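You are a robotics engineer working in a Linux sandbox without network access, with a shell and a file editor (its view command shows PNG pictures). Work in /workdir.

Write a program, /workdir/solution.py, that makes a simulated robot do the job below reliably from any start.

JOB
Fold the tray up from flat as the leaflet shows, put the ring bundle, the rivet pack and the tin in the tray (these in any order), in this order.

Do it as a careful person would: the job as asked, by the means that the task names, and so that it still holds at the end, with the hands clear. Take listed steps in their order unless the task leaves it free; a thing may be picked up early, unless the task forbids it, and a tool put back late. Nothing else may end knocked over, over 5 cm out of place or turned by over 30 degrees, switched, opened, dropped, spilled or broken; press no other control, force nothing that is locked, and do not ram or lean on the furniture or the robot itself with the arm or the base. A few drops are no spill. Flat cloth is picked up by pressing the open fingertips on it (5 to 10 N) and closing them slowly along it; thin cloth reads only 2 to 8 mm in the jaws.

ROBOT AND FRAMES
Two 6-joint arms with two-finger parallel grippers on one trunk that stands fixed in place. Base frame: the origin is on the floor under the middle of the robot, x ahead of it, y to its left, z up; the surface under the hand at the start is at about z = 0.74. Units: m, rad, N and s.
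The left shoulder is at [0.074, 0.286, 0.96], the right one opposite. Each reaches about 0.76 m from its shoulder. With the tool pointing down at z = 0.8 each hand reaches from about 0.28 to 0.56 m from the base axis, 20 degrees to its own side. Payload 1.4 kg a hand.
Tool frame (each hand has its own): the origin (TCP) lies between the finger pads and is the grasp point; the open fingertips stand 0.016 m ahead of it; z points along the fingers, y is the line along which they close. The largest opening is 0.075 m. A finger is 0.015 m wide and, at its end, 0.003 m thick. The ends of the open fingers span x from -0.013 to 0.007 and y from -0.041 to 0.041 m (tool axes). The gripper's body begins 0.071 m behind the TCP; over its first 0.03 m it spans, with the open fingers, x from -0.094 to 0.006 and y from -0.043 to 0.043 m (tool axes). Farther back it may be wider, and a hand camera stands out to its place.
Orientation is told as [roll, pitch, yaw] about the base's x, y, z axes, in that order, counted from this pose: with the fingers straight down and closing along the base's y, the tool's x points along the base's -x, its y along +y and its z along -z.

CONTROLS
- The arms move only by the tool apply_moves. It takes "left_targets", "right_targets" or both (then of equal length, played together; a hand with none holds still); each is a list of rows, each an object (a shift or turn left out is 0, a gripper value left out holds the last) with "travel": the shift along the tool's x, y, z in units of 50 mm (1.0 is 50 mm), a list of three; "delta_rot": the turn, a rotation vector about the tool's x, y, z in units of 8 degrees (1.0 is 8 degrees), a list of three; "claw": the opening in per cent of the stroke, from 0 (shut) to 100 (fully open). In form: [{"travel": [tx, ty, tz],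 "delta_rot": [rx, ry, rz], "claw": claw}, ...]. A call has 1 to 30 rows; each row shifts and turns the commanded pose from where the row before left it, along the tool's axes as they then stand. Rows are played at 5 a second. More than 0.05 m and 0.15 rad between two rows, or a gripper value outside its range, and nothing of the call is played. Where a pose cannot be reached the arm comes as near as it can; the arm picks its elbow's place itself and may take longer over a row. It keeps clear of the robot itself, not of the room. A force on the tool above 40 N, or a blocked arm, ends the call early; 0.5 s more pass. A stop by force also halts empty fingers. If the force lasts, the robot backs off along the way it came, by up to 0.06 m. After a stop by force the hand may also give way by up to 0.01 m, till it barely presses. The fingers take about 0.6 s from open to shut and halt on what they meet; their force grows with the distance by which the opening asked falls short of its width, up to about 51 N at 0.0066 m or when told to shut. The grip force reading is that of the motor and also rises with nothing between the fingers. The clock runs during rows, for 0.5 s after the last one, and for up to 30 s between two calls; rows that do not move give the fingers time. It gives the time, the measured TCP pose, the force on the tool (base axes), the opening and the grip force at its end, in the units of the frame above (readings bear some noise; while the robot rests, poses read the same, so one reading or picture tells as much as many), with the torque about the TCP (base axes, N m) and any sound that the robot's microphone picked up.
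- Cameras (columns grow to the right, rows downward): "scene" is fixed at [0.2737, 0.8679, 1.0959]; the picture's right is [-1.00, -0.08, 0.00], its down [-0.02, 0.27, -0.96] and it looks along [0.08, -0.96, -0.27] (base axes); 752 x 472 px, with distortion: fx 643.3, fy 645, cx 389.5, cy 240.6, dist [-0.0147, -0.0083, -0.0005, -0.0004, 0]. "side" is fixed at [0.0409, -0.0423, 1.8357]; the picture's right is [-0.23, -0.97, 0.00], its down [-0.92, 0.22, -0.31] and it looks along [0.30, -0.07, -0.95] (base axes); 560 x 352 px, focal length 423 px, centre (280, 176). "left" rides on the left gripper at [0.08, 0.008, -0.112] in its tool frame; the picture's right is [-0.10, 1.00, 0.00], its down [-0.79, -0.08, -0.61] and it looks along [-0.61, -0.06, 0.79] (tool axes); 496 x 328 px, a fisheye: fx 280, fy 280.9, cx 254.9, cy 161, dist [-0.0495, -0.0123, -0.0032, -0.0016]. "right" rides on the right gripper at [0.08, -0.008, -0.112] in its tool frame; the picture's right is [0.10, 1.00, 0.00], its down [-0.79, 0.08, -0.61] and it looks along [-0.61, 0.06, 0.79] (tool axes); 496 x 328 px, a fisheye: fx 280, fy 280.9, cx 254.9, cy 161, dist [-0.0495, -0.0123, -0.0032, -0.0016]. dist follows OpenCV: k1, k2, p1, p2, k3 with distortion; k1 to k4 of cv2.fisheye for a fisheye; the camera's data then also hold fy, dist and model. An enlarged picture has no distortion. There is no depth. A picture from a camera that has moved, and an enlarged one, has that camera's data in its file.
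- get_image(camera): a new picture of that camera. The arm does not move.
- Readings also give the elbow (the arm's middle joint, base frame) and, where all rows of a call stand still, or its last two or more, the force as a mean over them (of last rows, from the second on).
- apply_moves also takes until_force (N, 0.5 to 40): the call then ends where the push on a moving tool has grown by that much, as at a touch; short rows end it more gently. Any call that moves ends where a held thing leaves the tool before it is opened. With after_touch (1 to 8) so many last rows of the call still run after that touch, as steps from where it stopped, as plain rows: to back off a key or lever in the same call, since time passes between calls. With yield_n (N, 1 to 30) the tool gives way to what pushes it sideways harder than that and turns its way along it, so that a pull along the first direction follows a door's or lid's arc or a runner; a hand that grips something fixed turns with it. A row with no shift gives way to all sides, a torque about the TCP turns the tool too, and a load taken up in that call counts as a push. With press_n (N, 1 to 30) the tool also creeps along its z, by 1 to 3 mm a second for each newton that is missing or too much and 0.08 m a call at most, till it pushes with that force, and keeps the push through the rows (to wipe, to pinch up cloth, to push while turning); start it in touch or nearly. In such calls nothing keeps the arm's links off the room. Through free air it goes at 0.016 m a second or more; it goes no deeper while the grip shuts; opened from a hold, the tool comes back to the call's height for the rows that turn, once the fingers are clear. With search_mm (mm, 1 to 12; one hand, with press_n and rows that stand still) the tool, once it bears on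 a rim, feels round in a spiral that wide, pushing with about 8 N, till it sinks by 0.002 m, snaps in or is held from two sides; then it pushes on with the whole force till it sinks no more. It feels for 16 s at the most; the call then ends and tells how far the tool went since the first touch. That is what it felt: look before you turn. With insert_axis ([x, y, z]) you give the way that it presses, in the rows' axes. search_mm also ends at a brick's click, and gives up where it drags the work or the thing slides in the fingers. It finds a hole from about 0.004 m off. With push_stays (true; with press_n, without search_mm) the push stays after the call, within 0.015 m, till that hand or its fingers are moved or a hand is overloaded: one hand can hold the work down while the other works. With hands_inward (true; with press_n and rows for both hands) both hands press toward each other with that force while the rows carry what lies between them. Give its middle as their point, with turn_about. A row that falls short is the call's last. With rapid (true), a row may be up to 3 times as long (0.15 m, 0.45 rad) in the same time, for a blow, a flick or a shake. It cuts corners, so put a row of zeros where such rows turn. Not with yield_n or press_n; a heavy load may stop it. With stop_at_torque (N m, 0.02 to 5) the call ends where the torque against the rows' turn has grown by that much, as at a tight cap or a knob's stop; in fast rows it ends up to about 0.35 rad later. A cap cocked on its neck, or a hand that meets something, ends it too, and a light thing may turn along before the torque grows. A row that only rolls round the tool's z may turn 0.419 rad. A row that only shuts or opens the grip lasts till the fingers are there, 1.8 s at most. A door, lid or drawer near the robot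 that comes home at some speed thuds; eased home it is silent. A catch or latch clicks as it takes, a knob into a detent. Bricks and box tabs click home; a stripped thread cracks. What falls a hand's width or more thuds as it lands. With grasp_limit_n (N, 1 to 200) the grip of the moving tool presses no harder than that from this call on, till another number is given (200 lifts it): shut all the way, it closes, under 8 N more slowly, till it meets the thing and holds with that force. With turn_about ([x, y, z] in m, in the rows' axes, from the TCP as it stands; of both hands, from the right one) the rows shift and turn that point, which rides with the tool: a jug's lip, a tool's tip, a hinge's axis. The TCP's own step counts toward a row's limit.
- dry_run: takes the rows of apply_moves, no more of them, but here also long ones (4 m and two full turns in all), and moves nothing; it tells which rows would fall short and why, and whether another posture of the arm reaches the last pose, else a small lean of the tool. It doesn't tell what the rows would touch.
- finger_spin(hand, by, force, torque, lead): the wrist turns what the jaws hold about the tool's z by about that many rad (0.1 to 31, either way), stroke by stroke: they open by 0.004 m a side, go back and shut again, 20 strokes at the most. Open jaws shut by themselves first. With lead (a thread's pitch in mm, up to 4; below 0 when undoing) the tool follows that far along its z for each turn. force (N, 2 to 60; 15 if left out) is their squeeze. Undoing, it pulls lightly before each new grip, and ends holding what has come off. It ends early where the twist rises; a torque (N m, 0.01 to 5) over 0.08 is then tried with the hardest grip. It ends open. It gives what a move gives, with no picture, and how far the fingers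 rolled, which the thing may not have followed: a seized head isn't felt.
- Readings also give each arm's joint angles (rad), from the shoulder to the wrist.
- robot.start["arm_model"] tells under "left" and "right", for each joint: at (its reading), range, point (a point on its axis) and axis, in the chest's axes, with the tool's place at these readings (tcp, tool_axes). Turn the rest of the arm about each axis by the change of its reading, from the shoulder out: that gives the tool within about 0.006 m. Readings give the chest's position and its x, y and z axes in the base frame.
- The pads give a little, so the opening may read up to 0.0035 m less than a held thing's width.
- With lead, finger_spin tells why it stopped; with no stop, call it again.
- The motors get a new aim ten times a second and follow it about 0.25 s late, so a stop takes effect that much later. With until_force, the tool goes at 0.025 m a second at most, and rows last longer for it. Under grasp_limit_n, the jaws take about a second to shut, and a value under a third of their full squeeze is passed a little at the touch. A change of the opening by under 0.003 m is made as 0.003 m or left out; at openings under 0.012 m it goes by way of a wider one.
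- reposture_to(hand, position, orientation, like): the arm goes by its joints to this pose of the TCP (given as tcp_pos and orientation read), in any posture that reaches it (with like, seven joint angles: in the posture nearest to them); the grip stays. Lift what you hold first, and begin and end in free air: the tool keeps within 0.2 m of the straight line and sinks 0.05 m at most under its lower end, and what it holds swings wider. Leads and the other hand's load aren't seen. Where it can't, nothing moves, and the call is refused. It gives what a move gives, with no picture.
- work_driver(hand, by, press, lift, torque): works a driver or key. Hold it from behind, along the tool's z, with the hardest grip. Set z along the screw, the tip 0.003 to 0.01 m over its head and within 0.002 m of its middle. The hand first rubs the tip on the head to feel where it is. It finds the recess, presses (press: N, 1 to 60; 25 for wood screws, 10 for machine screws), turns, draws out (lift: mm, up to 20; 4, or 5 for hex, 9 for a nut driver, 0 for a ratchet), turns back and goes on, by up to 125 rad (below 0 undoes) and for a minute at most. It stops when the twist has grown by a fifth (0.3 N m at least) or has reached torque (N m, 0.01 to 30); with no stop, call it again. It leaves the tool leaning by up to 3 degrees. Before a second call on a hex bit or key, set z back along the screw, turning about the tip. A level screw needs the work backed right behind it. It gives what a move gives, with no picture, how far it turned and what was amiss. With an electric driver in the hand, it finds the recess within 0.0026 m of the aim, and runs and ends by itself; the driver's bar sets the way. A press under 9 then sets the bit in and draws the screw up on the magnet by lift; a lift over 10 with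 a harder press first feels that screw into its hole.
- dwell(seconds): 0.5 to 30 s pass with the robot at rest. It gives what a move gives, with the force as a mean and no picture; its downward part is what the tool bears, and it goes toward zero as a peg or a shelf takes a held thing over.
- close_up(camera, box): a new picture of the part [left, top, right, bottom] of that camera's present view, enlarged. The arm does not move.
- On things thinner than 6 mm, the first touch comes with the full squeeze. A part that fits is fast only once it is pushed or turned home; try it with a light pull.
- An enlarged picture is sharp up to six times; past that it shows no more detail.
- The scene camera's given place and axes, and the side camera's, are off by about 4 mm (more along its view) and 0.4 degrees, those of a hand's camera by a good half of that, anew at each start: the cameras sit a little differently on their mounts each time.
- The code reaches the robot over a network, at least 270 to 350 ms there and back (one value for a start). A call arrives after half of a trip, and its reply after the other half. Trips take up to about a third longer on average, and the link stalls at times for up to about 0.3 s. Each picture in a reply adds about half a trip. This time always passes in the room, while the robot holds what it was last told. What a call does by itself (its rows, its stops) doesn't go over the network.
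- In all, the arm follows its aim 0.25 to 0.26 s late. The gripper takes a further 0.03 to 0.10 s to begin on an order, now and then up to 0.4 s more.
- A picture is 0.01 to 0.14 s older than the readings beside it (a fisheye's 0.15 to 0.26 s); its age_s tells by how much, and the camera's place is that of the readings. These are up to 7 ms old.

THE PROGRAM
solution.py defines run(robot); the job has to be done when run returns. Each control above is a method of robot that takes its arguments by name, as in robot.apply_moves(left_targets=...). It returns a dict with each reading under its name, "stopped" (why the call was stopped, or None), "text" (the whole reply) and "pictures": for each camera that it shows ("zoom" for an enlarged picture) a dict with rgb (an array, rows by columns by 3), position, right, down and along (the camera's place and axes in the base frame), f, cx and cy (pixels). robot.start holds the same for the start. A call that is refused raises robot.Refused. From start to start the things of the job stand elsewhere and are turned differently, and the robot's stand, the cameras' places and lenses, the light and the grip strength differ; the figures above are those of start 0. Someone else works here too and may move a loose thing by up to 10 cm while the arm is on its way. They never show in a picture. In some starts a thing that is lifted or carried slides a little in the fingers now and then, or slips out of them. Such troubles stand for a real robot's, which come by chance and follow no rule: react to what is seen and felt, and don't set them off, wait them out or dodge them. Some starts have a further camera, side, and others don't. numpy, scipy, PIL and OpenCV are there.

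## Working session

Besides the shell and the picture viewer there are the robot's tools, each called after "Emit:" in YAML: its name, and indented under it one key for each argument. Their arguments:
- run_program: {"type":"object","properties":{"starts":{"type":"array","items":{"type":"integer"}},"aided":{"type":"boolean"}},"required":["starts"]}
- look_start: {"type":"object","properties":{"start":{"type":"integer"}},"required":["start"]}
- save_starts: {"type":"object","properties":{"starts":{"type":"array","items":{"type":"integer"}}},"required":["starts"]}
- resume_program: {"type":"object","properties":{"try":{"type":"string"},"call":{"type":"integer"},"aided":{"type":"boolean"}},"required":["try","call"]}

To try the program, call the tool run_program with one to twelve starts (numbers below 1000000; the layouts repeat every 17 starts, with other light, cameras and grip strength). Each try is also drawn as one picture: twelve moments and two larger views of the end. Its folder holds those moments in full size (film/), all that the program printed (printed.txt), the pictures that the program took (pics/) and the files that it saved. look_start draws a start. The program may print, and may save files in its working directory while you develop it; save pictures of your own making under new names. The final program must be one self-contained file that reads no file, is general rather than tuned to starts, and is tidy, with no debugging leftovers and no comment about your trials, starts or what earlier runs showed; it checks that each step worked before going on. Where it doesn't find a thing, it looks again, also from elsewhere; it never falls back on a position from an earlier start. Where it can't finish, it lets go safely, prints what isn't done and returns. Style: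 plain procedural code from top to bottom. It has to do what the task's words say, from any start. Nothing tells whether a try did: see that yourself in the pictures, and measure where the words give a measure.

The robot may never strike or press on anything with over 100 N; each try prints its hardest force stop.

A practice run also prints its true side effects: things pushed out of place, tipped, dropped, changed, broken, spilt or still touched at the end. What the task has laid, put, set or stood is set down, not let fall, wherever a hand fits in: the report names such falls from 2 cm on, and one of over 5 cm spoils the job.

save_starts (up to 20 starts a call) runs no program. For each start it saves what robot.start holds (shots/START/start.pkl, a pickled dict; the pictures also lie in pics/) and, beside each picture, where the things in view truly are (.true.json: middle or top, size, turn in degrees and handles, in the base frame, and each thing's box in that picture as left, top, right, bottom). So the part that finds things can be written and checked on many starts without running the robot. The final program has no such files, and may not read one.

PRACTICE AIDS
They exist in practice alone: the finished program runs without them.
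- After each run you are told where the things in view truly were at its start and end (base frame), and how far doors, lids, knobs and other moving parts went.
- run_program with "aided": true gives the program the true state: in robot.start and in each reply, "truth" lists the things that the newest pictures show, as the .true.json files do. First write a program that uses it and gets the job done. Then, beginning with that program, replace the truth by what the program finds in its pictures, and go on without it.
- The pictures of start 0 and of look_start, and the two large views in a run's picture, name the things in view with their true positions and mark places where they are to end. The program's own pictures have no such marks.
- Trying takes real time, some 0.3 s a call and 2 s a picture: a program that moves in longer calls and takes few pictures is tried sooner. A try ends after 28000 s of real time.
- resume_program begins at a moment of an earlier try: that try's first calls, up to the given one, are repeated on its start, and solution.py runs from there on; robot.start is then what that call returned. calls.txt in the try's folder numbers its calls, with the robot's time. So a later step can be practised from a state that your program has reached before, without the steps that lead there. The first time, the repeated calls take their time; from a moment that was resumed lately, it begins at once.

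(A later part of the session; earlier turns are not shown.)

```bash
cd /workdir; cat steps.py
```

```text
CREASE, EDGE = 0.066, 0.1185
def across(hand, lean=0, tilt=0):
    """jaws across the long walls; lean toward the hand's own end, tilt toward -x"""
    s = SIDE[hand]
    return rot(Y, -tilt) @ rot(X, -s * lean) @ rot(Z, -90 * s) @ DOWN
def finger(hand, toward, w):
    """tip of the finger on the side `toward` (+-1 in x) of a hand held `across`"""
    return np.array([0.002, toward * SIDE[hand] * (w / 2 + 0.0015), 0.016])
def park(hand):
    s = SIDE[hand]
    return aim(hand, [0.0, s * 0.24, 0.13], rot(X, -s * 15) @ rot(Z, -45 * s) @ DOWN)
def raise_wall(n, first='left'):
    second = OTHER[first]
    lean = {first: 10, second: 28}
    R = lambda h, t: across(h, lean[h], n * t)
    A = lambda h, w=None: finger(h, -n, width(h) if w is None else w)
    spot = lambda h, v, z=0.002: np.array([n * v, SIDE[h] * 0.082, z])
    M = np.array([0.002, 0, 0.016])
    V = EDGE + 0.005 - 0.0765
    def down(h, v, press, t=0):
        go(h, [aim(h, spot(h, v, 0.01), R(h, t), A(h, 0.075)), aim(h, spot(h, v), R(h, t), A(h, 0.075)), aim(h, spot(h, v), R(h, t), A(h, 0.075), press)], step=0.012); show('down', h, A(h))
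    def bite(h):
        go(h, [], 0, grasp_limit_n=9, still=4); show('bite', h, A(h))
    def tilt(h, angles):
        a = where(h, A(h)); a[2] = 0.002
        go(h, [aim(h, a, R(h, t), A(h, w), 19) for t, w in angles]); show('tilt', h, A(h))
    def release(h, t, v=V):
        a = where(h, A(h)); a[2] = 0.004
        go(h, [aim(h, a, R(h, t), A(h, 0.075)), aim(h, spot(h, v, 0.008), R(h, 0), A(h, 0.075))], 0.075, step=0.02); show('open', h, A(h))
    move({h: [aim(h, spot(h, V, 0.085) + SIDE[h] * 0.06 * Y, R(h, -2), A(h, 0.075))] for h in HANDS}, {h: 0.075 for h in HANDS})
    move({h: [aim(h, spot(h, V, 0.014), R(h, -2), A(h, 0.075))] for h in HANDS}, step=0.015, still=1)
    m = spot(first, V + 0.039, 0.001)
    go(first, [aim(first, m, R(first, -2), M), aim(first, m - n * 0.018 * X, R(first, -2), A(first, 0.033), 18)], step=0.008, still=1); show('down', first, A(first))
    bite(first)
    down(second, V, 20, -1)
    w = width(first); tilt(first, [(0, w), (2.5, w)])
    bite(second)
    release(first, 2.5)
    w = width(second); tilt(second, [(3, w), (6, w), (9, w - 0.002), (12, w - 0.003)])
    down(first, V, 19)
    bite(first)
    release(second, 12, V + 0.008)
    w = width(first); tilt(first, [(5, w - 0.001), (10, w - 0.003), (15, w - 0.005), (20, w - 0.007), (25, w - 0.009)])
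    a = spot(second, V + 0.008)
    down(second, V + 0.008, 10)
    go(second, [aim(second, a, R(second, 0), A(second, 0.036), 10)], 0.036, grasp_limit_n=25, step=0.01, still=1); show('close', second, A(second))
    a = where(first, A(first)); a[2] = 0.004
    go(first, [aim(first, a, R(first, 25), A(first, 0.075)), aim(first, spot(first, V - 0.005, 0.085), R(first, 0), A(first, 0.075)), park(first)], 0.075); log(locate())
    a = spot(second, CREASE - 0.004)
    go(second, [aim(second, a, R(second, 0), A(second, 0.006), 6)], 0.006, step=0.01, still=2); show('close', second, A(second))
    go(second, [aim(second, a, R(second, t), A(second, 0.006), 6) for t in (12, 24, 36)], step=0.015, still=2); show('over', second, A(second))
    go(second, [aim(second, a, R(second, t), A(second, 0.006), 6) for t in (24, 12, 0)], step=0.02)
    go(second, [aim(second, a + [-n * 0.003, 0, 0.008], R(second, 0), A(second, 0.04))], 0.04, still=1); show('rest', second, A(second))
    go(second, [aim(second, a + [0, 0, 0.085], R(second, 0), A(second, 0.04)), park(second)]); show('up', second, A(second))
def drag(grips, goal, press=6):
    R = {h: rot(Z, -30 * SIDE[h]) @ DOWN for h in grips}
    move({h: [aim(h, g + 0.06 * Z, R[h]), aim(h, g + 0.012 * Z, R[h])] for h, g in grips.items()}, {h: 0.03 for h in grips}, still=1)
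    move({h: [aim(h, g, R[h]), aim(h, g, R[h], TIP, press)] for h, g in grips.items()}, step=0.008, still=1)
    for h in grips: show('press', h)
    start = S['tray']; poses = {h: [] for h in grips}
    for t in np.linspace(0.1, 1, 10):
        S['tray'] = between(start, goal, t)
        for h, g in grips.items():
            way = (goal[0] + goal[1] @ g - start[0] - start[1] @ g) @ S['tray'][1]
            poses[h].append(aim(h, g, R[h], TIP, press, 0.4 * press * way / np.linalg.norm(way)))
    move(poses, step=0.01, still=2)
    for h in grips: show('dragged', h)
    log(locate())
    p = {h: where(h) for h in grips}
    move({h: [aim(h, p[h], R[h], TIP, press), aim(h, p[h] + 0.01 * Z, R[h]), aim(h, p[h] + 0.06 * Z, R[h])] for h in grips}); log(locate())
def hold(hand, n, tilt=0, u=0.04):
    """pinch long wall n upright"""
    R = across(hand, 15, n * tilt); A = lambda w: finger(hand, -n, w)
    a = lambda v, z=0.002: np.array([n * v, SIDE[hand] * u, z])
    go(hand, [aim(hand, a(0.04, 0.085) + SIDE[hand] * 0.025 * Y, R, A(0.075))], 0.075)
    go(hand, [aim(hand, a(0.04, 0.012), R, A(0.075)), aim(hand, a(0.052, 0.005), R, A(0.075))], step=0.015, still=1); show('down', hand, A(0.075))
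    go(hand, [aim(hand, a(0.056), R, A(0.04), 5)], 0.04, grasp_limit_n=200, step=0.01)
    go(hand, [aim(hand, a(CREASE - 0.003), R, A(0.002), 5)], 0.0, step=0.01, still=2); show('hold', hand, A(0.002)); log(locate())
    S['hold'] = (a(CREASE - 0.003), R, A(0.002))
def let_go(hand, n):
    a, R, _ = S['hold']; A = finger(hand, -n, 0.05)
    go(hand, [aim(hand, a + [-n * 0.006, 0, 0.004], R, A)], 0.05, step=0.01, still=1)
    go(hand, [aim(hand, a + [-n * 0.006, SIDE[hand] * 0.02, 0.085], R, A)]); log(locate())
def turn_ear(hand, n):
    R = across(hand, 32); s = SIDE[hand]
    p = lambda u, v, z=0.024: aim(hand, [n * v, s * u, z], R)
    go(hand, [p(0.17, 0.094, 0.1)], 0.0)
    go(hand, [p(0.143, 0.094)], step=0.02); show('out', hand)
    go(hand, [p(0.14, 0.055), p(0.125, 0.035)], step=0.012); show('mid', hand)
    go(hand, [p(0.088, 0.034)], step=0.01, still=2); show('in', hand)
    go(hand, [p(0.15, 0.03, 0.03), p(0.17, 0.03, 0.1)], step=0.02); show('off', hand)
def along(hand, lean=0):
    return rot(X, -SIDE[hand] * lean) @ DOWN
def pitch(hand, deg):
    a, R, A = S['hold']; s = SIDE[hand]; Q = rot(X, -s * deg); c = np.array([0, s * 0.1, 0])
    return aim(hand, c + Q @ (a - c), Q @ R, A)
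def flatten(n, hand='right'):
    R = lambda t: across(hand, 15, n * t); A = lambda w: finger(hand, -n, w)
    a = lambda z: np.array([n * (CREASE - 0.044), SIDE[hand] * 0.02, z])
    p = lambda t, w, f=0, press=15: aim(hand, a(0.002), R(t), A(w), press, -n * f * X)
    go(hand, [aim(hand, a(0.085), R(0), A(0.075))], 0.075, grasp_limit_n=200)
    go(hand, [aim(hand, a(0.012), R(0), A(0.075)), aim(hand, a(0.002), R(0), A(0.075)), p(0, 0.075)], step=0.015); show('down', hand, A(0.075))
    go(hand, [p(0, w, f) for w, f in ((0.07, 0), (0.065, 1), (0.06, 2), (0.055, 2), (0.05, 2), (0.045, 2))], (0.075, 0.045), still=1)
    go(hand, [p(t, 0.045, 2) for t in (10, 20, 30)]); show('tilt', hand, A(width(hand)))
    go(hand, [p(30, w, 2) for w in (0.04, 0.035, 0.03, 0.026)], (0.045, 0.026), still=2); show('close', hand, A(width(hand)))
    go(hand, [p(30 - 30 * k, 0.026 + 0.049 * k, 0, 10) for k in np.linspace(0.125, 1, 8)], (0.026, 0.075))
    go(hand, [aim(hand, a(0.002), R(0), A(0.075)), aim(hand, a(0.085), R(0), A(0.075))], step=0.02); show('off', hand); log(locate())
def crease_top(hand):
    s = SIDE[hand]; holder = OTHER[hand]
    R = along(hand, 45); F = np.array([0, s * 0.0375, 0.016])
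    p = lambda u, z: aim(hand, [0, s * u, z], R, F)
    a, Rh, A = S['hold']
    move({holder: [pitch(holder, 7)], hand: [p(0.25, 0.07)]}, {hand: 0.075}); show('pitch', holder)
    go(hand, [p(0.235, 0.012), p(0.19, 0.008)], step=0.02); show('under', hand, F)
    move({holder: [aim(holder, a, Rh, A, 6)], hand: [p(0.175, 0.025)]}, step=0.01); show('lower', hand, F)
    go(hand, [p(0.15, 0.04), p(0.125, 0.04), p(0.108, 0.036)], step=0.012, still=1); show('crease', hand, F); look(s)
    go(hand, [p(0.16, 0.05), p(0.21, 0.05), p(0.21, 0.012)], step=0.02); show('back', hand, F)
def raise_end(hand):
    s = SIDE[hand]; holder = OTHER[hand]
    F = lambda w: np.array([0.002, s * w / 2, 0.016])
    p = lambda u, z, lean=45, w=0.075: aim(hand, [0, s * u, z], along(hand, lean), F(w))
    a, Rh, A = S['hold']; n = np.sign(a[0])
    go(holder, [pitch(holder, 7)], step=0.01); show('pitch', holder)
    go(hand, [p(0.135, 0.007)], step=0.02); show('under', hand, F(0.075)); look(s)
    go(holder, [aim(holder, a, Rh, A, 10)], step=0.01)
    go(holder, [aim(holder, a, Rh, finger(holder, -n, 0.03), 12)], 0.03, step=0.008); show('lower', hand, F(0.075))
    go(hand, [p(0.135, 0.022), p(0.125, 0.033)], step=0.008); show('raise', hand, F(0.075)); look(s)
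    go(hand, [p(0.112, 0.038), p(0.101, 0.04)], step=0.008, still=1); show('raise', hand, F(0.075)); look(s)
    for z, lean, w in ((0.04, 45, 0.048), (0.04, 25, 0.045), (0.04, 5, 0.045), (0.025, 0, 0.04), (0.014, 0, 0.03), (0.01, 0, 0.015), (0.01, 0, 0)):
        go(hand, [p(0.102, z, lean, max(w, 0.007))], w, step=0.01, still=1); show('roll', hand, F(width(hand))); look(s)
        log([l for l in S['last']['text'].split('\n') if 'sound' in l or 'click' in l])
def look(s):
    if S.get('look'): peek(np.array([0, s * 0.13, 0.04]), 0.26, S['look'])
def go_park():
    for k in range(3):
        move({h: [park(h)] for h in HANDS}, still=1)
        off = [h for h in HANDS if np.linalg.norm(read(h)[0] - S['cmd'][h][0]) > 0.006]
        log('park', [np.round((read(h)[0] - S['cmd'][h][0]) * 1000) for h in HANDS], 'calls', S['calls'])
        if not off: return
        for h in off: S['cmd'][h] = read(h)
def sounds():
    t = [l for l in S['last']['text'].split('\n') if 'sound' in l or 'click' in l or 'heard' in l]
    if t: log('   SOUND', t)
def roll(hand):
    s = SIDE[hand]
    F = lambda w: np.array([0.002, s * w / 2, 0.016])
    p = lambda u, z, lean, w, f=0: aim(hand, [0, s * u, z], along(hand, lean), F(w), 1e-6, -s * f * Y)
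    go(hand, [p(0.2, 0.08, 45, 0.038), p(0.19, 0.042, 45, 0.038)], 0.038); show('ready', hand, F(0.038))
    for u, f in ((0.14, 1), (0.12, 1), (0.103, 1.5)):
        go(hand, [p(u, 0.042, 45, 0.038, f)], step=0.012); show('roll', hand, F(0.038))
    look(s); w0 = 0.038
    for z, lean, w in ((0.042, 25, 0.038), (0.042, 5, 0.038), (0.03, 0, 0.036), (0.02, 0, 0.028), (0.016, 0, 0.016), (0.014, 0, 0.005), (0.005, 0, 0.0)):
        go(hand, [p(0.103, z, lean, w, 1.5)], (w0, w), step=0.005, still=2); show('shut', hand, F(width(hand))); look(s); sounds(); w0 = w
def flatten2(n, hand='right', c=0.054):
    R = lambda t: across(hand, 15, n * t); A = lambda w: finger(hand, -n, w)
    a = lambda z: np.array([n * (CREASE - c), SIDE[hand] * 0.02, z])
    p = lambda t, w, f=0, press=15: aim(hand, a(0.002), R(t), A(w), press, -n * f * X)
    go(hand, [aim(hand, a(0.085), R(0), A(0.075))], 0.075, grasp_limit_n=200)
    go(hand, [aim(hand, a(0.012), R(0), A(0.075)), aim(hand, a(0.002), R(0), A(0.075)), p(0, 0.075)], step=0.015); show('down', hand, A(0.075))
    go(hand, [p(0, w, f) for w, f in ((0.07, 0), (0.065, 1), (0.06, 2), (0.055, 2))], (0.075, 0.055), still=1)
    go(hand, [p(t, 0.055, 2) for t in (10, 20, 30)]); show('tilt', hand, A(width(hand)))
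    go(hand, [p(30, w, 2) for w in (0.05, 0.045, 0.04, 0.035, 0.03)], (0.055, 0.03), still=2); show('close', hand, A(width(hand)))
    go(hand, [p(30, w, 2) for w in (0.026, 0.022, 0.018, 0.014)], (0.03, 0.014), still=2); show('close', hand, A(width(hand))); peek(np.array([n*0.05,0.1,0.01]),0.15)
    go(hand, [p(t, 0.014, 0, 22) for t in (20, 10)], still=2); show('press', hand, A(width(hand)))
    if n > 0: S['last'] = S['robot'].dwell(seconds=30); show('dwell', hand)
    go(hand, [p(30, 0.014, 0, 12)])
    go(hand, [p(30 - 30 * k, 0.014 + 0.061 * k, 0, 10) for k in np.linspace(0.1, 1, 10)], (0.014, 0.075))
    go(hand, [aim(hand, a(0.002), R(0), A(0.075)), aim(hand, a(0.085), R(0), A(0.075))], step=0.02); show('off', hand); log(locate())
def sweep_ear(hand, n, a0, a1):
    R = across(hand, 32); s = SIDE[hand]; r = 0.044
    def p(a, z=0.024):
        t = np.radians(a)
        return aim(hand, [n * (CREASE + 0.002 - r * np.sin(t)), s * (0.0985 + r * np.cos(t)), z], R)
    go(hand, [p(a0, 0.09)], 0.0)
    go(hand, [p(a0)], step=0.02); show('out', hand)
    go(hand, [p(a) for a in np.linspace(a0, a1, 1 + int((a1 - a0) / 12))], step=0.012, still=2); show('in', hand)
    go(hand, [p(a) for a in np.linspace(a1, 60, 1 + int((a1 - 60) / 20))] + [p(55, 0.09)], step=0.02); show('off', hand)
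def lift_end(hand):
    s = SIDE[hand]; holder = OTHER[hand]
    F = lambda w: np.array([0.002, s * w / 2, 0.016])
    p = lambda u, z, lean=45, w=0.075: aim(hand, [0, s * u, z], along(hand, lean), F(w))
    a, Rh, A = S['hold']
    move({holder: [pitch(holder, 7)], hand: [p(0.22, 0.09), p(0.22, 0.012)]}, {hand: 0.075}); show('pitch', holder)
    go(hand, [p(0.135, 0.007)], step=0.02); show('under', hand, F(0.075))
    go(holder, [aim(holder, a, Rh, A, 10)], step=0.01); show('lower', hand, F(0.075))
    go(hand, [p(0.135, 0.022), p(0.125, 0.03)], step=0.008); show('raise', hand, F(0.075))
    go(hand, [p(0.112, 0.034), p(0.098, 0.035)], step=0.008, still=1); show('raise', hand, F(0.075)); look(s)
    go(hand, [p(0.19, 0.028)], step=0.02); show('back', hand, F(0.075))
def roll(hand):
    s = SIDE[hand]
    F = lambda w: np.array([0.002, s * w / 2, 0.016])
    p = lambda u, z, lean, w, f=0: aim(hand, [0, s * u, z], along(hand, lean), F(w), 1e-6, -s * f * Y)
    w0 = 0.045
    go(hand, [p(0.19, 0.028, 45, w0)], w0, still=2); show('ready', hand, F(w0))
    for u, z, f in ((0.14, 0.028, 1), (0.12, 0.031, 1), (0.103, 0.035, 1.5)):
        go(hand, [p(u, z, 45, w0, f)], step=0.012); show('roll', hand, F(w0))
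    look(s)
    for z, lean, w in ((0.036, 25, 0.04), (0.036, 5, 0.038), (0.028, 0, 0.034), (0.02, 0, 0.026), (0.016, 0, 0.016), (0.014, 0, 0.005), (0.008, 0, 0.0)):
        go(hand, [p(0.103, z, lean, w, 1.5)], (w0, w), step=0.005, still=2); show('shut', hand, F(width(hand))); sounds(); w0 = w
        if z in (0.028, 0.016, 0.008): look(s)
def hold(hand, n, tilt=0, u=0.04):
    """pinch long wall n upright"""
    R = across(hand, 15, n * tilt); M = np.array([0.002, 0, 0.016])
    a = lambda z: np.array([n * (CREASE + 0.001), SIDE[hand] * u, z])
    go(hand, [aim(hand, a(0.085) + SIDE[hand] * 0.025 * Y, R, M)], 0.05)
    go(hand, [aim(hand, a(0.02), R, M), aim(hand, a(0.008), R, M)], step=0.015, still=1); show('down', hand, M)
    go(hand, [], 0.0, grasp_limit_n=200, still=2)
    go(hand, [aim(hand, a(0.008), R, M, 4)], still=1); show('hold', hand, M); log(locate())
    S['hold'] = (a(0.008), R, M)
def let_go(hand, n):
    a, R, M = S['hold']
    go(hand, [aim(hand, a, R, M)], 0.05, still=1)
    go(hand, [aim(hand, a + [0, SIDE[hand] * 0.02, 0.08], R, M)]); log(locate())
def extra():
    known = ('truth', 'text', 'pictures', 'stopped', 'clock', 'chest', 'arm_model')
    e = {k: v for k, v in S['last'].items() if not k.startswith(('left', 'right') + known)}
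    if e: log('   EXTRA', e)
    t = [l for l in S['last']['text'].split('\n') if not l.startswith(('left', 'right', 'clock', 'chest'))]
    if any(t): log('   TEXT', t)
def held(hand, deg=0, tilt=0, press=0):
    """the holder's pose: wall upright + tilt, tray pitched about the holder's end"""
    n, u = S['held']; s = SIDE[hand]; M = np.array([0.002, 0, 0.016])
    Q = rot(X, -s * deg); c = np.array([0, s * 0.1, 0]); a = np.array([n * (CREASE + 0.001), s * u, 0.008])
    return aim(hand, c + Q @ (a - c), Q @ across(hand, 15, n * tilt), M, press)
def lift_end(hand):
    s = SIDE[hand]; holder = OTHER[hand]
    p = lambda u, z, f=0: aim(hand, [0, s * u, z], along(hand, 45), TIP, 1e-6, -s * f * Y)
    go(hand, [p(0.21, 0.09)], 0.0)
    move({holder: [held(holder, 5)], hand: [p(0.2, 0.012)]}); show('pitch', holder)
    go(hand, [p(0.138, 0.008)], step=0.02); show('under', hand)
    go(holder, [held(holder, 0, 0, 10)], step=0.01); show('lower', hand)
    go(hand, [p(0.135, 0.022, 1), p(0.125, 0.03, 2)], step=0.008); show('raise', hand)
    go(hand, [p(0.112, 0.034, 2.5), p(0.103, 0.036, 2.5)], step=0.008, still=1); show('raise', hand); look(s)
    go(hand, [p(0.19, 0.028)], step=0.02); show('back', hand); log(locate())
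def roll(hand):
    s = SIDE[hand]
    F = lambda w: np.array([0.002, s * w / 2, 0.016])
    p = lambda u, z, lean, w, f=0: aim(hand, [0, s * u, z], along(hand, lean), F(w), 1e-6, -s * f * Y)
    w0 = 0.045
    go(hand, [p(0.19, 0.025, 55, w0)], w0, still=2); show('ready', hand, F(w0))
    for u, z, f in ((0.14, 0.025, 1), (0.12, 0.03, 1.5), (0.102, 0.035, 2.5)):
        go(hand, [p(u, z, 55, w0, f)], step=0.012); show('roll', hand, F(w0))
    look(s)
    for z, lean, w in ((0.035, 30, 0.042), (0.035, 5, 0.04), (0.024, 0, 0.031), (0.016, 0, 0.02), (0.012, 0, 0.01), (0.012, 0, 0.0)):
        go(hand, [p(0.102, z, lean, w, 2)], (w0, w), step=0.005, still=2); show('shut', hand, F(width(hand))); extra(); w0 = w
        if w in (0.04, 0.02, 0.0): look(s)
    go(hand, [p(0.102, 0.012, 0, 0.005)], 0.04, still=3); show('open', hand)
    go(hand, [p(0.102, 0.09, 0, 0.005)]); show('up', hand); look(s)
def fine(tag, hand='right'):
    a = angles(); T = {t['name']: t for t in S['last']['truth']}; t = T.get('tray left inner wall', {})
    log(tag, 'w%.1f g%.0f' % (width(hand) * 1000, squeeze(hand)), np.round(where(hand) * 1000), np.round(S['last'][hand + '_force']), [a.get(k) for k in ('low', 'lwt', 'liw', 'lbe', 'lfe', 'bw', 'fw')], t.get('pivot'), t.get('handles')); extra()
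def crease_top(hand):
    s = SIDE[hand]; holder = OTHER[hand]
    p = lambda u, z: aim(hand, [0, s * u, z], along(hand, 45))
    move({holder: [held(holder, 6, -3)], hand: [p(0.24, 0.09)]}); show('pitch', holder)
    go(hand, [p(0.235, 0.012), p(0.19, 0.008)], step=0.02); show('under', hand)
    move({holder: [held(holder, 0, -3, 6)], hand: [p(0.175, 0.025)]}, step=0.01); show('lower', hand)
    go(hand, [p(0.15, 0.04), p(0.125, 0.04), p(0.108, 0.036)], step=0.012, still=1); show('crease', hand)
    go(hand, [p(0.16, 0.05), p(0.21, 0.05), p(0.21, 0.1)], step=0.02); show('back', hand)
def roll(hand):
    s = SIDE[hand]
    F = lambda w: np.array([0.002, s * w / 2, 0.016])
    p = lambda u, z, lean, w, f=0: aim(hand, [0, s * u, z], along(hand, lean), F(w), 1e-6, -s * f * Y)
    w0 = 0.045
    go(hand, [p(0.19, 0.025, 55, w0)], w0, still=2); show('ready', hand, F(w0))
    for u, z, f in ((0.14, 0.025, 1), (0.12, 0.03, 1.5), (0.102, 0.035, 2.5)):
        go(hand, [p(u, z, 55, w0, f)], step=0.012); show('roll', hand, F(w0))
    for z, lean, w in ((0.035, 30, 0.042), (0.035, 5, 0.04), (0.022, 0, 0.031), (0.012, 0, 0.022), (0.01, 0, 0.0)):
        go(hand, [p(0.102, z, lean, w, 1.5)], (w0, w) if w else 0, step=0.005, still=2); show('shut', hand, F(width(hand))); extra(); w0 = w
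    go(hand, [], width(hand) + 0.0015, still=5); show('ease', hand); extra()
    go(hand, [p(0.102, 0.012, 0, 0.005)], 0.04, still=3); show('open', hand)
    go(hand, [p(0.102, 0.09, 0, 0.005)]); show('up', hand)
def flatten3(n, hand='right', force=22, wait=0):
    other = OTHER[hand]
    R = lambda t: across(hand, 15, n * t); A = lambda w: finger(hand, -n, w)
    a = lambda z: np.array([n * (CREASE - 0.044), SIDE[hand] * 0.07, z])
    p = lambda t, w, f=0, press=15: aim(hand, a(0.002), R(t), A(w), press, -n * f * X)
    q = lambda z, press=0, r=0.034, u=0.075: aim(other, [n * (CREASE - r), SIDE[other] * u, z], across(other, 25), TIP, press)
    move({hand: [aim(hand, a(0.085), R(0), A(0.075))], other: [q(0.09, 0, 0.034, 0.1)]}, {hand: 0.075, other: 0}, grasp_limit_n=200)
    go(hand, [aim(hand, a(0.012), R(0), A(0.075)), aim(hand, a(0.002), R(0), A(0.075)), p(0, 0.075)], step=0.015); show('down', hand, A(0.075))
    go(hand, [p(0, w, f) for w, f in ((0.07, 0), (0.065, 1), (0.06, 2), (0.055, 2), (0.05, 2), (0.045, 2))], (0.075, 0.045), still=1)
    go(hand, [p(t, 0.045, 2) for t in (10, 20, 30)]); show('tilt', hand, A(width(hand)))
    go(hand, [p(30, w, 2) for w in (0.04, 0.035, 0.03, 0.026)], (0.045, 0.026), still=2); show('close', hand, A(width(hand))); log(locate())
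    go(other, [q(0.05), q(0.022), q(0.02, 8)], step=0.012); show('pin', other)
    go(hand, [aim(hand, a(0.004), R(30), A(0.026)), aim(hand, a(0.004), R(30), A(0.05))], (0.026, 0.05))
    go(hand, [aim(hand, a(0.09) + SIDE[hand] * 0.04 * Y, R(0), A(0.05))]); show('away', other)
    for f in (12, 17, force):
        go(other, [q(0.008, f, 0.04)], step=0.008, still=2); show('press', other)
    if wait: S['last'] = S['robot'].dwell(seconds=wait); show('dwell', other)
    peek(np.array([n * 0.04, 0.1, 0.01]), 0.2)
    go(other, [q(0.008, 0, 0.04), q(0.03, 0, 0.038), q(0.09, 0, 0.038)], step=0.01, still=2); show('off', other); log(locate())
def flatten4(n, hand='right', c=0.044, untilt=(), waits=1):
    R = lambda t: across(hand, 15, n * t); A = lambda w: finger(hand, -n, w)
    a = lambda z: np.array([n * (CREASE - c), SIDE[hand] * 0.02, z])
    p = lambda t, w, f=0, press=15: aim(hand, a(0.002), R(t), A(w), press, -n * f * X)
    go(hand, [aim(hand, a(0.085), R(0), A(0.075))], 0.075, grasp_limit_n=200)
    go(hand, [aim(hand, a(0.012), R(0), A(0.075)), aim(hand, a(0.002), R(0), A(0.075)), p(0, 0.075)], step=0.015); show('down', hand, A(0.075))
    go(hand, [p(0, w, f) for w, f in ((0.07, 0), (0.065, 1), (0.06, 2), (0.055, 2), (0.05, 2), (0.045, 2))], (0.075, 0.045), still=1)
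    go(hand, [p(t, 0.045, 2) for t in (10, 20, 30)]); show('tilt', hand, A(width(hand)))
    go(hand, [p(30, w, 2) for w in (0.04, 0.035, 0.03, 0.026)], (0.045, 0.026), still=2); show('close', hand, A(width(hand)))
    t = 30
    for t in untilt:
        go(hand, [p(t, 0.026, 2, 19)], still=1); show('untilt', hand, A(width(hand)))
    for k in range(waits):
        S['last'] = S['robot'].dwell(seconds=30); show('dwell', hand, A(width(hand)))
    go(hand, [p(30, 0.026, 2)])
    go(hand, [p(30 - 30 * k, 0.026 + 0.049 * k, 0, 10) for k in np.linspace(0.125, 1, 8)], (0.026, 0.075))
    go(hand, [aim(hand, a(0.002), R(0), A(0.075)), aim(hand, a(0.085), R(0), A(0.075))], step=0.02); show('off', hand); log(locate())
```

```bash
cd /workdir; cat lib.py; cat calfit.py; cat dev.py
```

```text
import numpy as np, cv2
from scipy.spatial.transform import Rotation as Rot
np.set_printoptions(precision=4, suppress=True, linewidth=200)
DOWN = np.diag([-1.0, 1.0, -1.0])
UP = np.array([0, 0, 1.0])
TIP = np.array([0, 0, 0.016])
S = {}
def rot(axis, deg):
    axis = np.asarray(axis, float)
    return Rot.from_rotvec(axis / np.linalg.norm(axis) * np.radians(deg)).as_matrix()
def read(hand, r=None):
    r = r or S['last']
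    return np.array(r[hand + '_tcp_pos']), Rot.from_euler('xyz', r[hand + '_orientation']).as_matrix() @ DOWN
def init(robot):
    S.update(robot=robot, last=robot.start, cmd={})
    for h in ('left', 'right'):
        S['cmd'][h] = read(h)
def line(a, b, n):
    w = Rot.from_matrix(a[1].T @ b[1]).as_rotvec()
    return [(a[0] + (b[0] - a[0]) * t, a[1] @ Rot.from_rotvec(w * t).as_matrix()) for t in np.arange(1, n + 1) / n]
def path(a, poses, step=0.03, turn=0.12):
    out = []
    for b in poses:
        n = max(np.linalg.norm(b[0] - a[0]) / step, Rot.from_matrix(a[1].T @ b[1]).magnitude() / turn, 1)
        out += line(a, b, int(np.ceil(n - 1e-6)))
        a = b
    return out
def play(paths, claw=None, still=0, **kw):
    n = max(len(p) for p in paths.values()) + still
    rows = {}
    for h, ps in paths.items():
        a = S['cmd'][h]; rows[h] = []
        for b in list(ps) + [ps[-1] if len(ps) else a] * (n - len(ps)):
            row = {'travel': (a[1].T @ (b[0] - a[0]) / 0.05).tolist(), 'delta_rot': (Rot.from_matrix(a[1].T @ b[1]).as_rotvec() / np.radians(8)).tolist()}
            if claw and h in claw: row['claw'] = claw[h]
            rows[h].append(row); a = b
        S['cmd'][h] = a
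    for i in range(0, n, 30):
        S['last'] = S['robot'].apply_moves(**{h + '_targets': r[i:i + 30] for h, r in rows.items()}, **kw)
        if S['last']['stopped']: break
    record()
    return S['last']
def go(hand, poses, step=0.03, claw=None, **kw):
    return play({hand: path(S['cmd'][hand], poses, step)}, None if claw is None else {hand: claw}, **kw)
def show(tag, hand):
    r = S['last']; p, R = read(hand); c = S['cmd'][hand]
    print(f"{tag:14s} t={r['clock']:.1f} {hand[0]} tip", np.round((p + R @ TIP) * 1000, 1), 'err', np.round((p + R @ TIP - c[0] - c[1] @ TIP) * 1000, 1), 'rot', np.round(np.degrees(Rot.from_matrix(R @ c[1].T).as_rotvec()), 1), 'F', r.get(hand + '_mean force', r[hand + '_force']), 'w', r[hand + '_grip_width'], r['stopped'] or '')
def tip_pose(t, R):
    return np.asarray(t, float) - R @ TIP, R
def angles(r=None):
    r = r or S['last']
    return {''.join(w[0] for w in t['name'].split()[1:]): t['now'] for t in r.get('truth', []) if 'now' in t}
LOW = np.array([-2.583, -1.536, 0.35, -1.536, 0.035, -2.059])
HIGH = np.array([3.019, 2.059, 3.054, 1.536, 3.107, 2.059])
def ik(hand, pose):
    p, R = pose
    s = 1.0 if hand == 'right' else -1.0
    w = p + R @ [-0.044, 0, -0.166] - [0.06, -0.3 * s, 0.96]
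    az = np.arctan2(w[1], w[0])
    e = np.array([np.cos(az), np.sin(az), 0]); n = np.array([-e[1], e[0], 0])
    a = R[:, 2]
    side = np.arcsin(np.clip(a @ n, -1, 1))
    pitch = np.arctan2(a @ e, a[2]) % (2 * np.pi)
    r = w @ e - 0.02 - 0.074 * np.sin(pitch); z = w[2] - 0.074 * np.cos(pitch)
    c = (r * r + z * z - 0.264 ** 2 - 0.2522 ** 2) / (2 * 0.264 * 0.2522)
    bend = np.arccos(np.clip(c, -1, 1))
    q2 = np.arctan2(r, z) - np.arctan2(0.2522 * np.sin(bend), 0.264 + 0.2522 * np.cos(bend))
    q3 = bend + 0.24
    x0 = np.cos(pitch) * e - np.sin(pitch) * UP
    q6 = np.arctan2(np.cross(x0, R[:, 0]) @ a, x0 @ R[:, 0])
    return np.array([az * s, q2, q3, pitch - q2 - q3, np.pi / 2 - side * s, q6 * s])
def margin(hand, pose):
    q = ik(hand, pose)
    return min((q - LOW).min(), (HIGH - q).min())
_log = None
def log(*a):
    global _log
    if _log is None: _log = open('log.txt', 'w')
    print(*a, file=_log, flush=True)
def show(tag, hand):
    r = S['last']; p, R = read(hand); c = S['cmd'][hand]
    f = lambda v, k=1, d=1: ' '.join('%.*f' % (d, x * k) for x in v)
    an = ' '.join('%s=%.0f' % kv for kv in sorted(angles().items()) if abs(kv[1]) > 0.6)
    log(f"{tag:9s} {hand[0]} [{f(p + R @ TIP, 1000)}] e[{f(p + R @ TIP - c[0] - c[1] @ TIP, 1000)}] F[{f(r.get(hand + '_mean force', r[hand + '_force']), 1, 0)}]", an, r['stopped'] or '')

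import pickle
def record():
    with open('rec.pkl', 'ab') as f:
        pickle.dump((dict(S['cmd']), {k: v for k, v in S['last'].items() if k not in ('pictures', 'text')}), f)
def fk(hand, q):
    s = 1.0 if hand == 'right' else -1.0
    az = q[0] * s; pitch = q[1] + q[2] + q[3]; side = (np.pi / 2 - q[4]) * s
    e = np.array([np.cos(az), np.sin(az), 0]); n = np.array([-e[1], e[0], 0])
    arm = lambda t: np.sin(t) * e + np.cos(t) * UP
    w = np.array([0.06, -0.3 * s, 0.96]) + 0.02 * e + 0.264 * arm(q[1]) + 0.2522 * arm(q[1] + q[2] - 0.24) + 0.074 * arm(pitch)
    a = np.cos(side) * arm(pitch) + np.sin(side) * n
    x0 = arm(pitch + np.pi / 2)
    x = np.cos(q[5] * s) * x0 + np.sin(q[5] * s) * np.cross(a, x0)
    R = np.column_stack([x, np.cross(a, x), a])
    return w - R @ [-0.044, 0, -0.166], R
STIFF = np.array([80.0, 80, 80, 11, 11, 10])
def loaded(hand, pose, force, at=TIP):
    q = ik(hand, pose); tau = np.zeros(6)
    for i in range(6):
        p, R = fk(hand, q + 1e-5 * np.eye(6)[i])
        tau[i] = (p + R @ at - pose[0] - pose[1] @ at) @ force / 1e-5
    return fk(hand, q + tau / STIFF)
from scipy.optimize import least_squares
from scipy.ndimage import map_coordinates
QUARTER = np.array([(0, 118.5), (99.5, 118.5), (99.5, 117), (135, 114.5), (159.3, 101), (159.3, 72), (155.5, 68), (153.5, 68), (153.5, 64), (207, 61), (207, 48), (209, 46), (209, 24), (207, 22), (207, 0)]) / 1000
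def outline_distance(uv):
    p = np.abs(uv)[:, None]
    a, d = QUARTER[:-1], np.diff(QUARTER, axis=0)
    t = np.clip(((p - a) * d).sum(-1) / (d * d).sum(-1), 0, 1)
    off = p - a - t[..., None] * d
    dist = np.linalg.norm(off, axis=-1); k = dist.argmin(1); i = np.arange(len(k))
    return dist[i, k] * np.sign(d[k, 0] * off[i, k, 1] - d[k, 1] * off[i, k, 0])
def axes(pic):
    return np.column_stack([pic['right'], pic['down'], pic['along']])
def rays(pic, px):
    K = np.array([[pic['f'], 0, pic['cx']], [0, pic.get('fy', pic['f']), pic['cy']], [0, 0, 1.0]])
    px = np.asarray(px, float).reshape(-1, 1, 2)
    if pic.get('model') == 'fisheye':
        n = cv2.fisheye.undistortPoints(px, K, np.asarray(pic['dist'], float))
    else:
        n = cv2.undistortPoints(px, K, np.asarray(pic.get('dist', np.zeros(5)), float))
    d = np.c_[n.reshape(-1, 2), np.ones(len(px))]
    return d / np.linalg.norm(d, axis=1)[:, None]
def card_edge(pic):
    im = cv2.GaussianBlur(pic['rgb'].astype(np.float32), (0, 0), 0.8) + 1
    lum = im.mean(2); warm = np.log(im[..., 0] / im[..., 2])
    grey = np.percentile(warm[lum > 0.6 * np.percentile(lum, 90)], 10)
    mask = ((warm > grey + 0.33) & (lum > 45)).astype(np.uint8)
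    n, lab, st, _ = cv2.connectedComponentsWithStats(cv2.morphologyEx(mask, cv2.MORPH_CLOSE, np.ones((5, 5), np.uint8)))
    mask = (lab == 1 + st[1:, 4].argmax()).astype(np.uint8)
    c = max(cv2.findContours(mask, cv2.RETR_EXTERNAL, cv2.CHAIN_APPROX_NONE)[0], key=len)[:, 0].astype(float)
    t = np.roll(c, -3, 0) - np.roll(c, 3, 0); nrm = np.c_[-t[:, 1], t[:, 0]] / (np.linalg.norm(t, axis=1)[:, None] + 1e-9)
    s = np.arange(-4, 4.01, 0.25); pts = c[:, None] + nrm[:, None] * s[:, None]
    samp = lambda ch: map_coordinates(ch, [pts[..., 1], pts[..., 0]], order=1, cval=0)
    b = samp(im[..., 0] - np.exp(grey) * im[..., 2]); l = samp(lum)
    ok = (l[:, -1] > 0.8 * l[:, 0]) & (l[:, 0] > 40) & (b[:, -1] < 0.45 * b[:, 0])
    frac = np.clip((b - b[:, -1:]) / (b[:, :1] - b[:, -1:] + 1e-6), 0, 1).mean(1)
    return (c + nrm * (frac * 8.25 - 4.125)[:, None])[ok]
def fit_hand(pic, tcp, centre, yaw, edge=None):
    """true pose of the hand given the blank's place: returns shift and turn about the TCP"""
    d = rays(pic, card_edge(pic) if edge is None else edge) @ axes(pic).T
    B = rot(UP, yaw)
    def res(x):
        Q = Rot.from_rotvec(x[3:]).as_matrix(); o = tcp + x[:3] + Q @ (pic['position'] - tcp); dd = d @ Q.T
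        k = (0.742 - o[2]) / np.minimum(dd[:, 2], -0.05)
        return np.r_[outline_distance(((o + dd * k[:, None] - centre) @ B)[:, :2]) / k * 280, x[:3] / 0.01, x[3:] / 0.1]
    x = np.zeros(6)
    for sc in (10, 3, 0.7):
        x = least_squares(res, x, loss='cauchy', f_scale=sc, x_scale=[0.01] * 3 + [0.05] * 3).x
    r = res(x)[:-6]
    return x, np.median(np.abs(r)), (np.abs(r) < 1).sum(), len(r)
def tray_truth():
    t = [t for t in S['last']['truth'] if t['name'] == 'tray'][0]
    return np.array(t['centre']), t['yaw']
def look(hand, centre, yaw):
    pic = S['robot'].get_image(camera=hand)['pictures'][hand]
    x, m, n, N = fit_hand(pic, read(hand)[0], centre, yaw)
    S.setdefault('cal', {})[hand] = (x[:3], Rot.from_rotvec(x[3:]).as_matrix())
    log('look', hand, np.round(x[:3] * 1000, 1), np.round(np.degrees(x[3:]), 1), round(m, 2), n, N)
def want(hand, tip, R, force=None, at=TIP):
    d, Q = S.get('cal', {}).get(hand, (np.zeros(3), np.eye(3)))
    pose = (np.asarray(tip, float) - R @ at - d, Q.T @ R)
    return pose if force is None else loaded(hand, pose, np.asarray(force, float), at)
def true_tip(hand, at=TIP):
    d, Q = S.get('cal', {}).get(hand, (np.zeros(3), np.eye(3))); p, R = read(hand)
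    return p + d + Q @ R @ at
def show(tag, hand, at=TIP):
    r = S['last']; p, R = read(hand); c = S['cmd'][hand]
    f = lambda v, k=1, d=1: ' '.join('%.*f' % (d, x * k) for x in v)
    an = ' '.join('%s=%.0f' % kv for kv in sorted(angles().items()) if abs(kv[1]) > 0.6)
    t = true_tip(hand, at)
    if 'frame' in S: t = (t - S['frame'][0]) @ S['frame'][1]
    log(f"{tag:9s} {hand[0]} [{f(t, 1000)}] F[{f(r.get(hand + '_mean force', r[hand + '_force']), 1, 0)}] w{r[hand + '_grip_width'] * 1000:.0f}", an, r['stopped'] or '')
OFF = {'right': np.radians([1.1, -1.9, 2.0, -3.1, 1.3, -4.8]), 'left': np.radians([1.0, 0.5, -0.4, -0.3, 2.8, -0.3])}
def want(hand, tip, R, force=None, at=TIP):
    pose = (np.asarray(tip, float) - R @ at, R)
    if margin(hand, pose) < 0.03: log('!!! reach', hand, np.round(ik(hand, pose), 2))
    pose = fk(hand, ik(hand, pose) - OFF[hand])
    return pose if force is None else loaded(hand, pose, np.asarray(force, float), at)
def true_pose(hand):
    return fk(hand, ik(hand, read(hand)) + OFF[hand])
def true_tip(hand, at=TIP):
    p, R = true_pose(hand)
    return p + R @ at
def reframe():
    T = {t['name']: t for t in S['last']['truth']}
    if 'tray' not in T: return
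    c = np.array(T['tray']['centre']); c[2] = 0.74; a = np.radians(T['tray']['yaw'] % 180)
    u = np.array([np.cos(a), np.sin(a), 0]); v = np.array([np.sin(a), -np.cos(a), 0])
    S['frame'] = (c, np.column_stack([u, v, UP]))
    return c, u, v
def P(a, b, z):
    return S['frame'][0] + S['frame'][1] @ [a, b, z]
def project(p, X):
    c = (np.asarray(X) - p['position']) @ axes(p)
    x = c[..., 0] / c[..., 2]; y = c[..., 1] / c[..., 2]
    if p.get('model') == 'fisheye':
        rr = np.hypot(c[..., 0], c[..., 1]) + 1e-12; th = np.arctan2(rr, c[..., 2]); k = p['dist']
        td = th * (1 + k[0] * th ** 2 + k[1] * th ** 4 + k[2] * th ** 6 + k[3] * th ** 8); x = c[..., 0] / rr * td; y = c[..., 1] / rr * td
    elif 'dist' in p:
        k1, k2, p1, p2, k3 = p['dist']; r2 = x * x + y * y; g = 1 + k1 * r2 + k2 * r2 ** 2 + k3 * r2 ** 3
        x, y = x * g + 2 * p1 * x * y + p2 * (r2 + 2 * x * x), y * g + p1 * (r2 + 2 * y * y) + 2 * p2 * x * y
    return np.stack([x * p['f'] + p['cx'], y * p.get('fy', p['f']) + p['cy']], -1)
def peek(X, size=0.12, cam='scene'):
    p = S['robot'].start['pictures'][cam]; c = project(p, X); r = size / 2 * p['f'] / np.linalg.norm(X - p['position'])
    H, W = p['rgb'].shape[:2]
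    S['robot'].close_up(camera=cam, box=[int(max(c[0] - r, 0)), int(max(c[1] - r * 0.63, 0)), int(min(c[0] + r, W)), int(min(c[1] + r * 0.63, H))])
W=lambda h: S['last'][h+'_grip_width']
G=lambda h: S['last'][h+'_grasp_force']
def loc(X): return np.round(((X-S['frame'][0])@S['frame'][1])*1000,1)
_play=play
def play(paths, claw=None, still=0, **kw):
    r=_play(paths,claw,still,**kw)
    if r['stopped']:
        log('   STOP',r['stopped'][:90])
        for h in ('left','right'):
            if h in paths or 'blocked' in r['stopped']: S['cmd'][h]=read(h)
    return r
def peek(X, size=0.12, cam='scene'):
    if 'scene' not in S: S['scene']=S['robot'].start.get('pictures',{}).get(cam) or S['robot'].get_image(camera=cam)['pictures'][cam]
    p=S['scene']; c = project(p, X); r = size / 2 * p['f'] / np.linalg.norm(X - p['position'])
    H, W = p['rgb'].shape[:2]
    S['robot'].close_up(camera=cam, box=[int(max(c[0] - r, 0)), int(max(c[1] - r * 0.63, 0)), int(min(c[0] + r, W)), int(min(c[1] + r * 0.63, H))])
from lib import *
import sys
def grav(h,q):
    # unit-free gravity levers
    s=1.0 if h=='right' else -1.0
    pts=lambda q: None
    p4=q[1]+q[2]+q[3]
    g4=np.sin(p4)*(0.074+0.06*np.sin(q[4]))*1.0
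    g3=g4*1.0+np.sin(q[1]+q[2]-0.24)*0.252*2.0
    g2=g3+np.sin(q[1])*0.264*3.2
    g5=np.cos(p4)*np.cos(q[4])*0.06
    return np.array([0,g2,g3,g4,g5,0])*9.81
for run in sys.argv[1:]:
  c,yaw,data=pickle.load(open(run+'/cal.pkl','rb'))
  if 'start0' in run: yaw=91.7
  for h in ('right','left'):
    D=[]
    for hh,pic,r,cmd in data:
        if hh!=h: continue
        e=card_edge(pic)
        if len(e)<150: continue
        x,m,n,N=fit_hand(pic,read(h,r)[0],c,yaw,e)
        if m>0.4: continue
        pose=read(h,r); q=ik(h,pose)
        d=rays(pic,e[::3])@axes(pic).T@pose[1]; o=pose[1].T@(pic['position']-pose[0])
        tq=ik(h,(pose[0]+x[:3],Rot.from_rotvec(x[3:]).as_matrix()@pose[1]))-q
        D.append((q,d,o,ik(h,cmd)-q,x,tq))
    print(run,h,len(D))
    if '0' in run[-1]:
      for q,d,o,dq,x,tq in D: print('  q',np.round(q,1),'dq',np.round(np.degrees(tq),1),'lag',np.round(np.degrees(dq),1))
    B=rot(UP,yaw)
    def poses(x,use):
        out=[]
        for q,d,o,dq,_,_ in D:
            p,R=fk(h,q+x[:6]+use[0]*x[12:18]*grav(h,q)*0.1+use[1]*x[18:24]*np.tanh(dq/0.002))
            out.append((p+use[2]*(R@x[6:9])+use[3]*x[24:27],R@Rot.from_rotvec(use[2]*x[9:12]).as_matrix()))
        return out
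    def res(x,use):
        rr=[]
        for (p,R),(q,d,o,dq,_,_) in zip(poses(x,use),D):
            oo=p+R@o; dd=d@R.T; k=(0.742-oo[2])/np.minimum(dd[:,2],-0.05)
            rr.append(outline_distance(((oo+dd*k[:,None]-c)@B)[:,:2])/k*280)
        return np.r_[np.concatenate(rr),x/0.05]
    for use in ((0,0,0,0),(0,0,1,0),(1,0,1,0),(1,1,1,0),(1,1,1,1)):
        x=np.zeros(27)
        for sc in (8,1): x=least_squares(res,x,args=(use,),loss='soft_l1',f_scale=sc,max_nfev=15).x
        err=[(p-(fk(h,q)[0]+xx[:3]))*1000 for (p,R),(q,_,_,_,xx,_) in zip(poses(x,use),D)]
        print(use,'px %.2f'%np.median(np.abs(res(x,use))),'mm',np.round(np.median(np.abs(err),0),1),'off',np.round(np.degrees(x[:6]),1),'tool',np.round(x[6:9]*1000,1),np.round(np.degrees(x[9:12]),1),'g',np.round(np.degrees(x[13:17])*.1,2),'b',np.round(np.degrees(x[18:24]),2),np.round(x[24:]*1000,1))
import json, cv2, numpy as np
def load(path):
    p=json.load(open(path.replace('.png','.json')))
    for k in ('position','right','down','along'): p[k]=np.array(p[k])
    p['rgb']=cv2.imread(path)[...,::-1].copy()
    return p
def project(p,X):
    R=np.array([p['right'],p['down'],p['along']]); c=(np.asarray(X)-p['position'])@R.T
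    x=c[...,0]/c[...,2]; y=c[...,1]/c[...,2]
    if p.get('model')=='fisheye':
        rr=np.hypot(c[...,0],c[...,1])+1e-12; th=np.arctan2(rr,c[...,2]); k=p['dist']
        td=th*(1+k[0]*th**2+k[1]*th**4+k[2]*th**6+k[3]*th**8); x=c[...,0]/rr*td; y=c[...,1]/rr*td
    elif 'dist' in p:
        k1,k2,p1,p2,k3=p['dist']; r2=x*x+y*y; g=1+k1*r2+k2*r2**2+k3*r2**3
        x,y=x*g+2*p1*x*y+p2*(r2+2*x*x), y*g+p1*(r2+2*y*y)+2*p2*x*y
    return np.stack([x*p['f']+p['cx'],y*p.get('fy',p['f'])+p['cy']],-1)
def rectify(p,o,u,v,nu,nv,s):
    a=(np.arange(nu)-nu/2)*s; b=(np.arange(nv)-nv/2)*s
    X=np.asarray(o)+a[None,:,None]*np.asarray(u)+b[:,None,None]*np.asarray(v)
    m=project(p,X).astype(np.float32)
    return cv2.remap(p['rgb'],m[...,0],m[...,1],cv2.INTER_CUBIC)
def grid(im,s,step=0.01):
    im=im.copy(); h,w=im.shape[:2]; n=step/s; o=im.copy()
    for i in range(-int(w/2/n),int(w/2/n)+1):
        x=int(round(w/2+i*n)); cv2.line(o,(x,0),(x,h),(0,0,255) if i%5 else (255,0,0),1)
        if i%2==0: cv2.putText(im,str(int(round(i*step*1000))),(x-8,10),0,0.35,(255,255,0),1); cv2.putText(o,str(int(round(i*step*1000))),(x-8,10),0,0.35,(255,255,0),1)
    for i in range(-int(h/2/n),int(h/2/n)+1):
        y=int(round(h/2+i*n)); cv2.line(o,(0,y),(w,y),(0,0,255) if i%5 else (255,0,0),1)
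        if i%2==0: cv2.putText(im,str(int(round(i*step*1000))),(0,y+4),0,0.35,(255,255,0),1); cv2.putText(o,str(int(round(i*step*1000))),(0,y+4),0,0.35,(255,255,0),1)
    return cv2.addWeighted(im,0.7,o,0.3,0)
```

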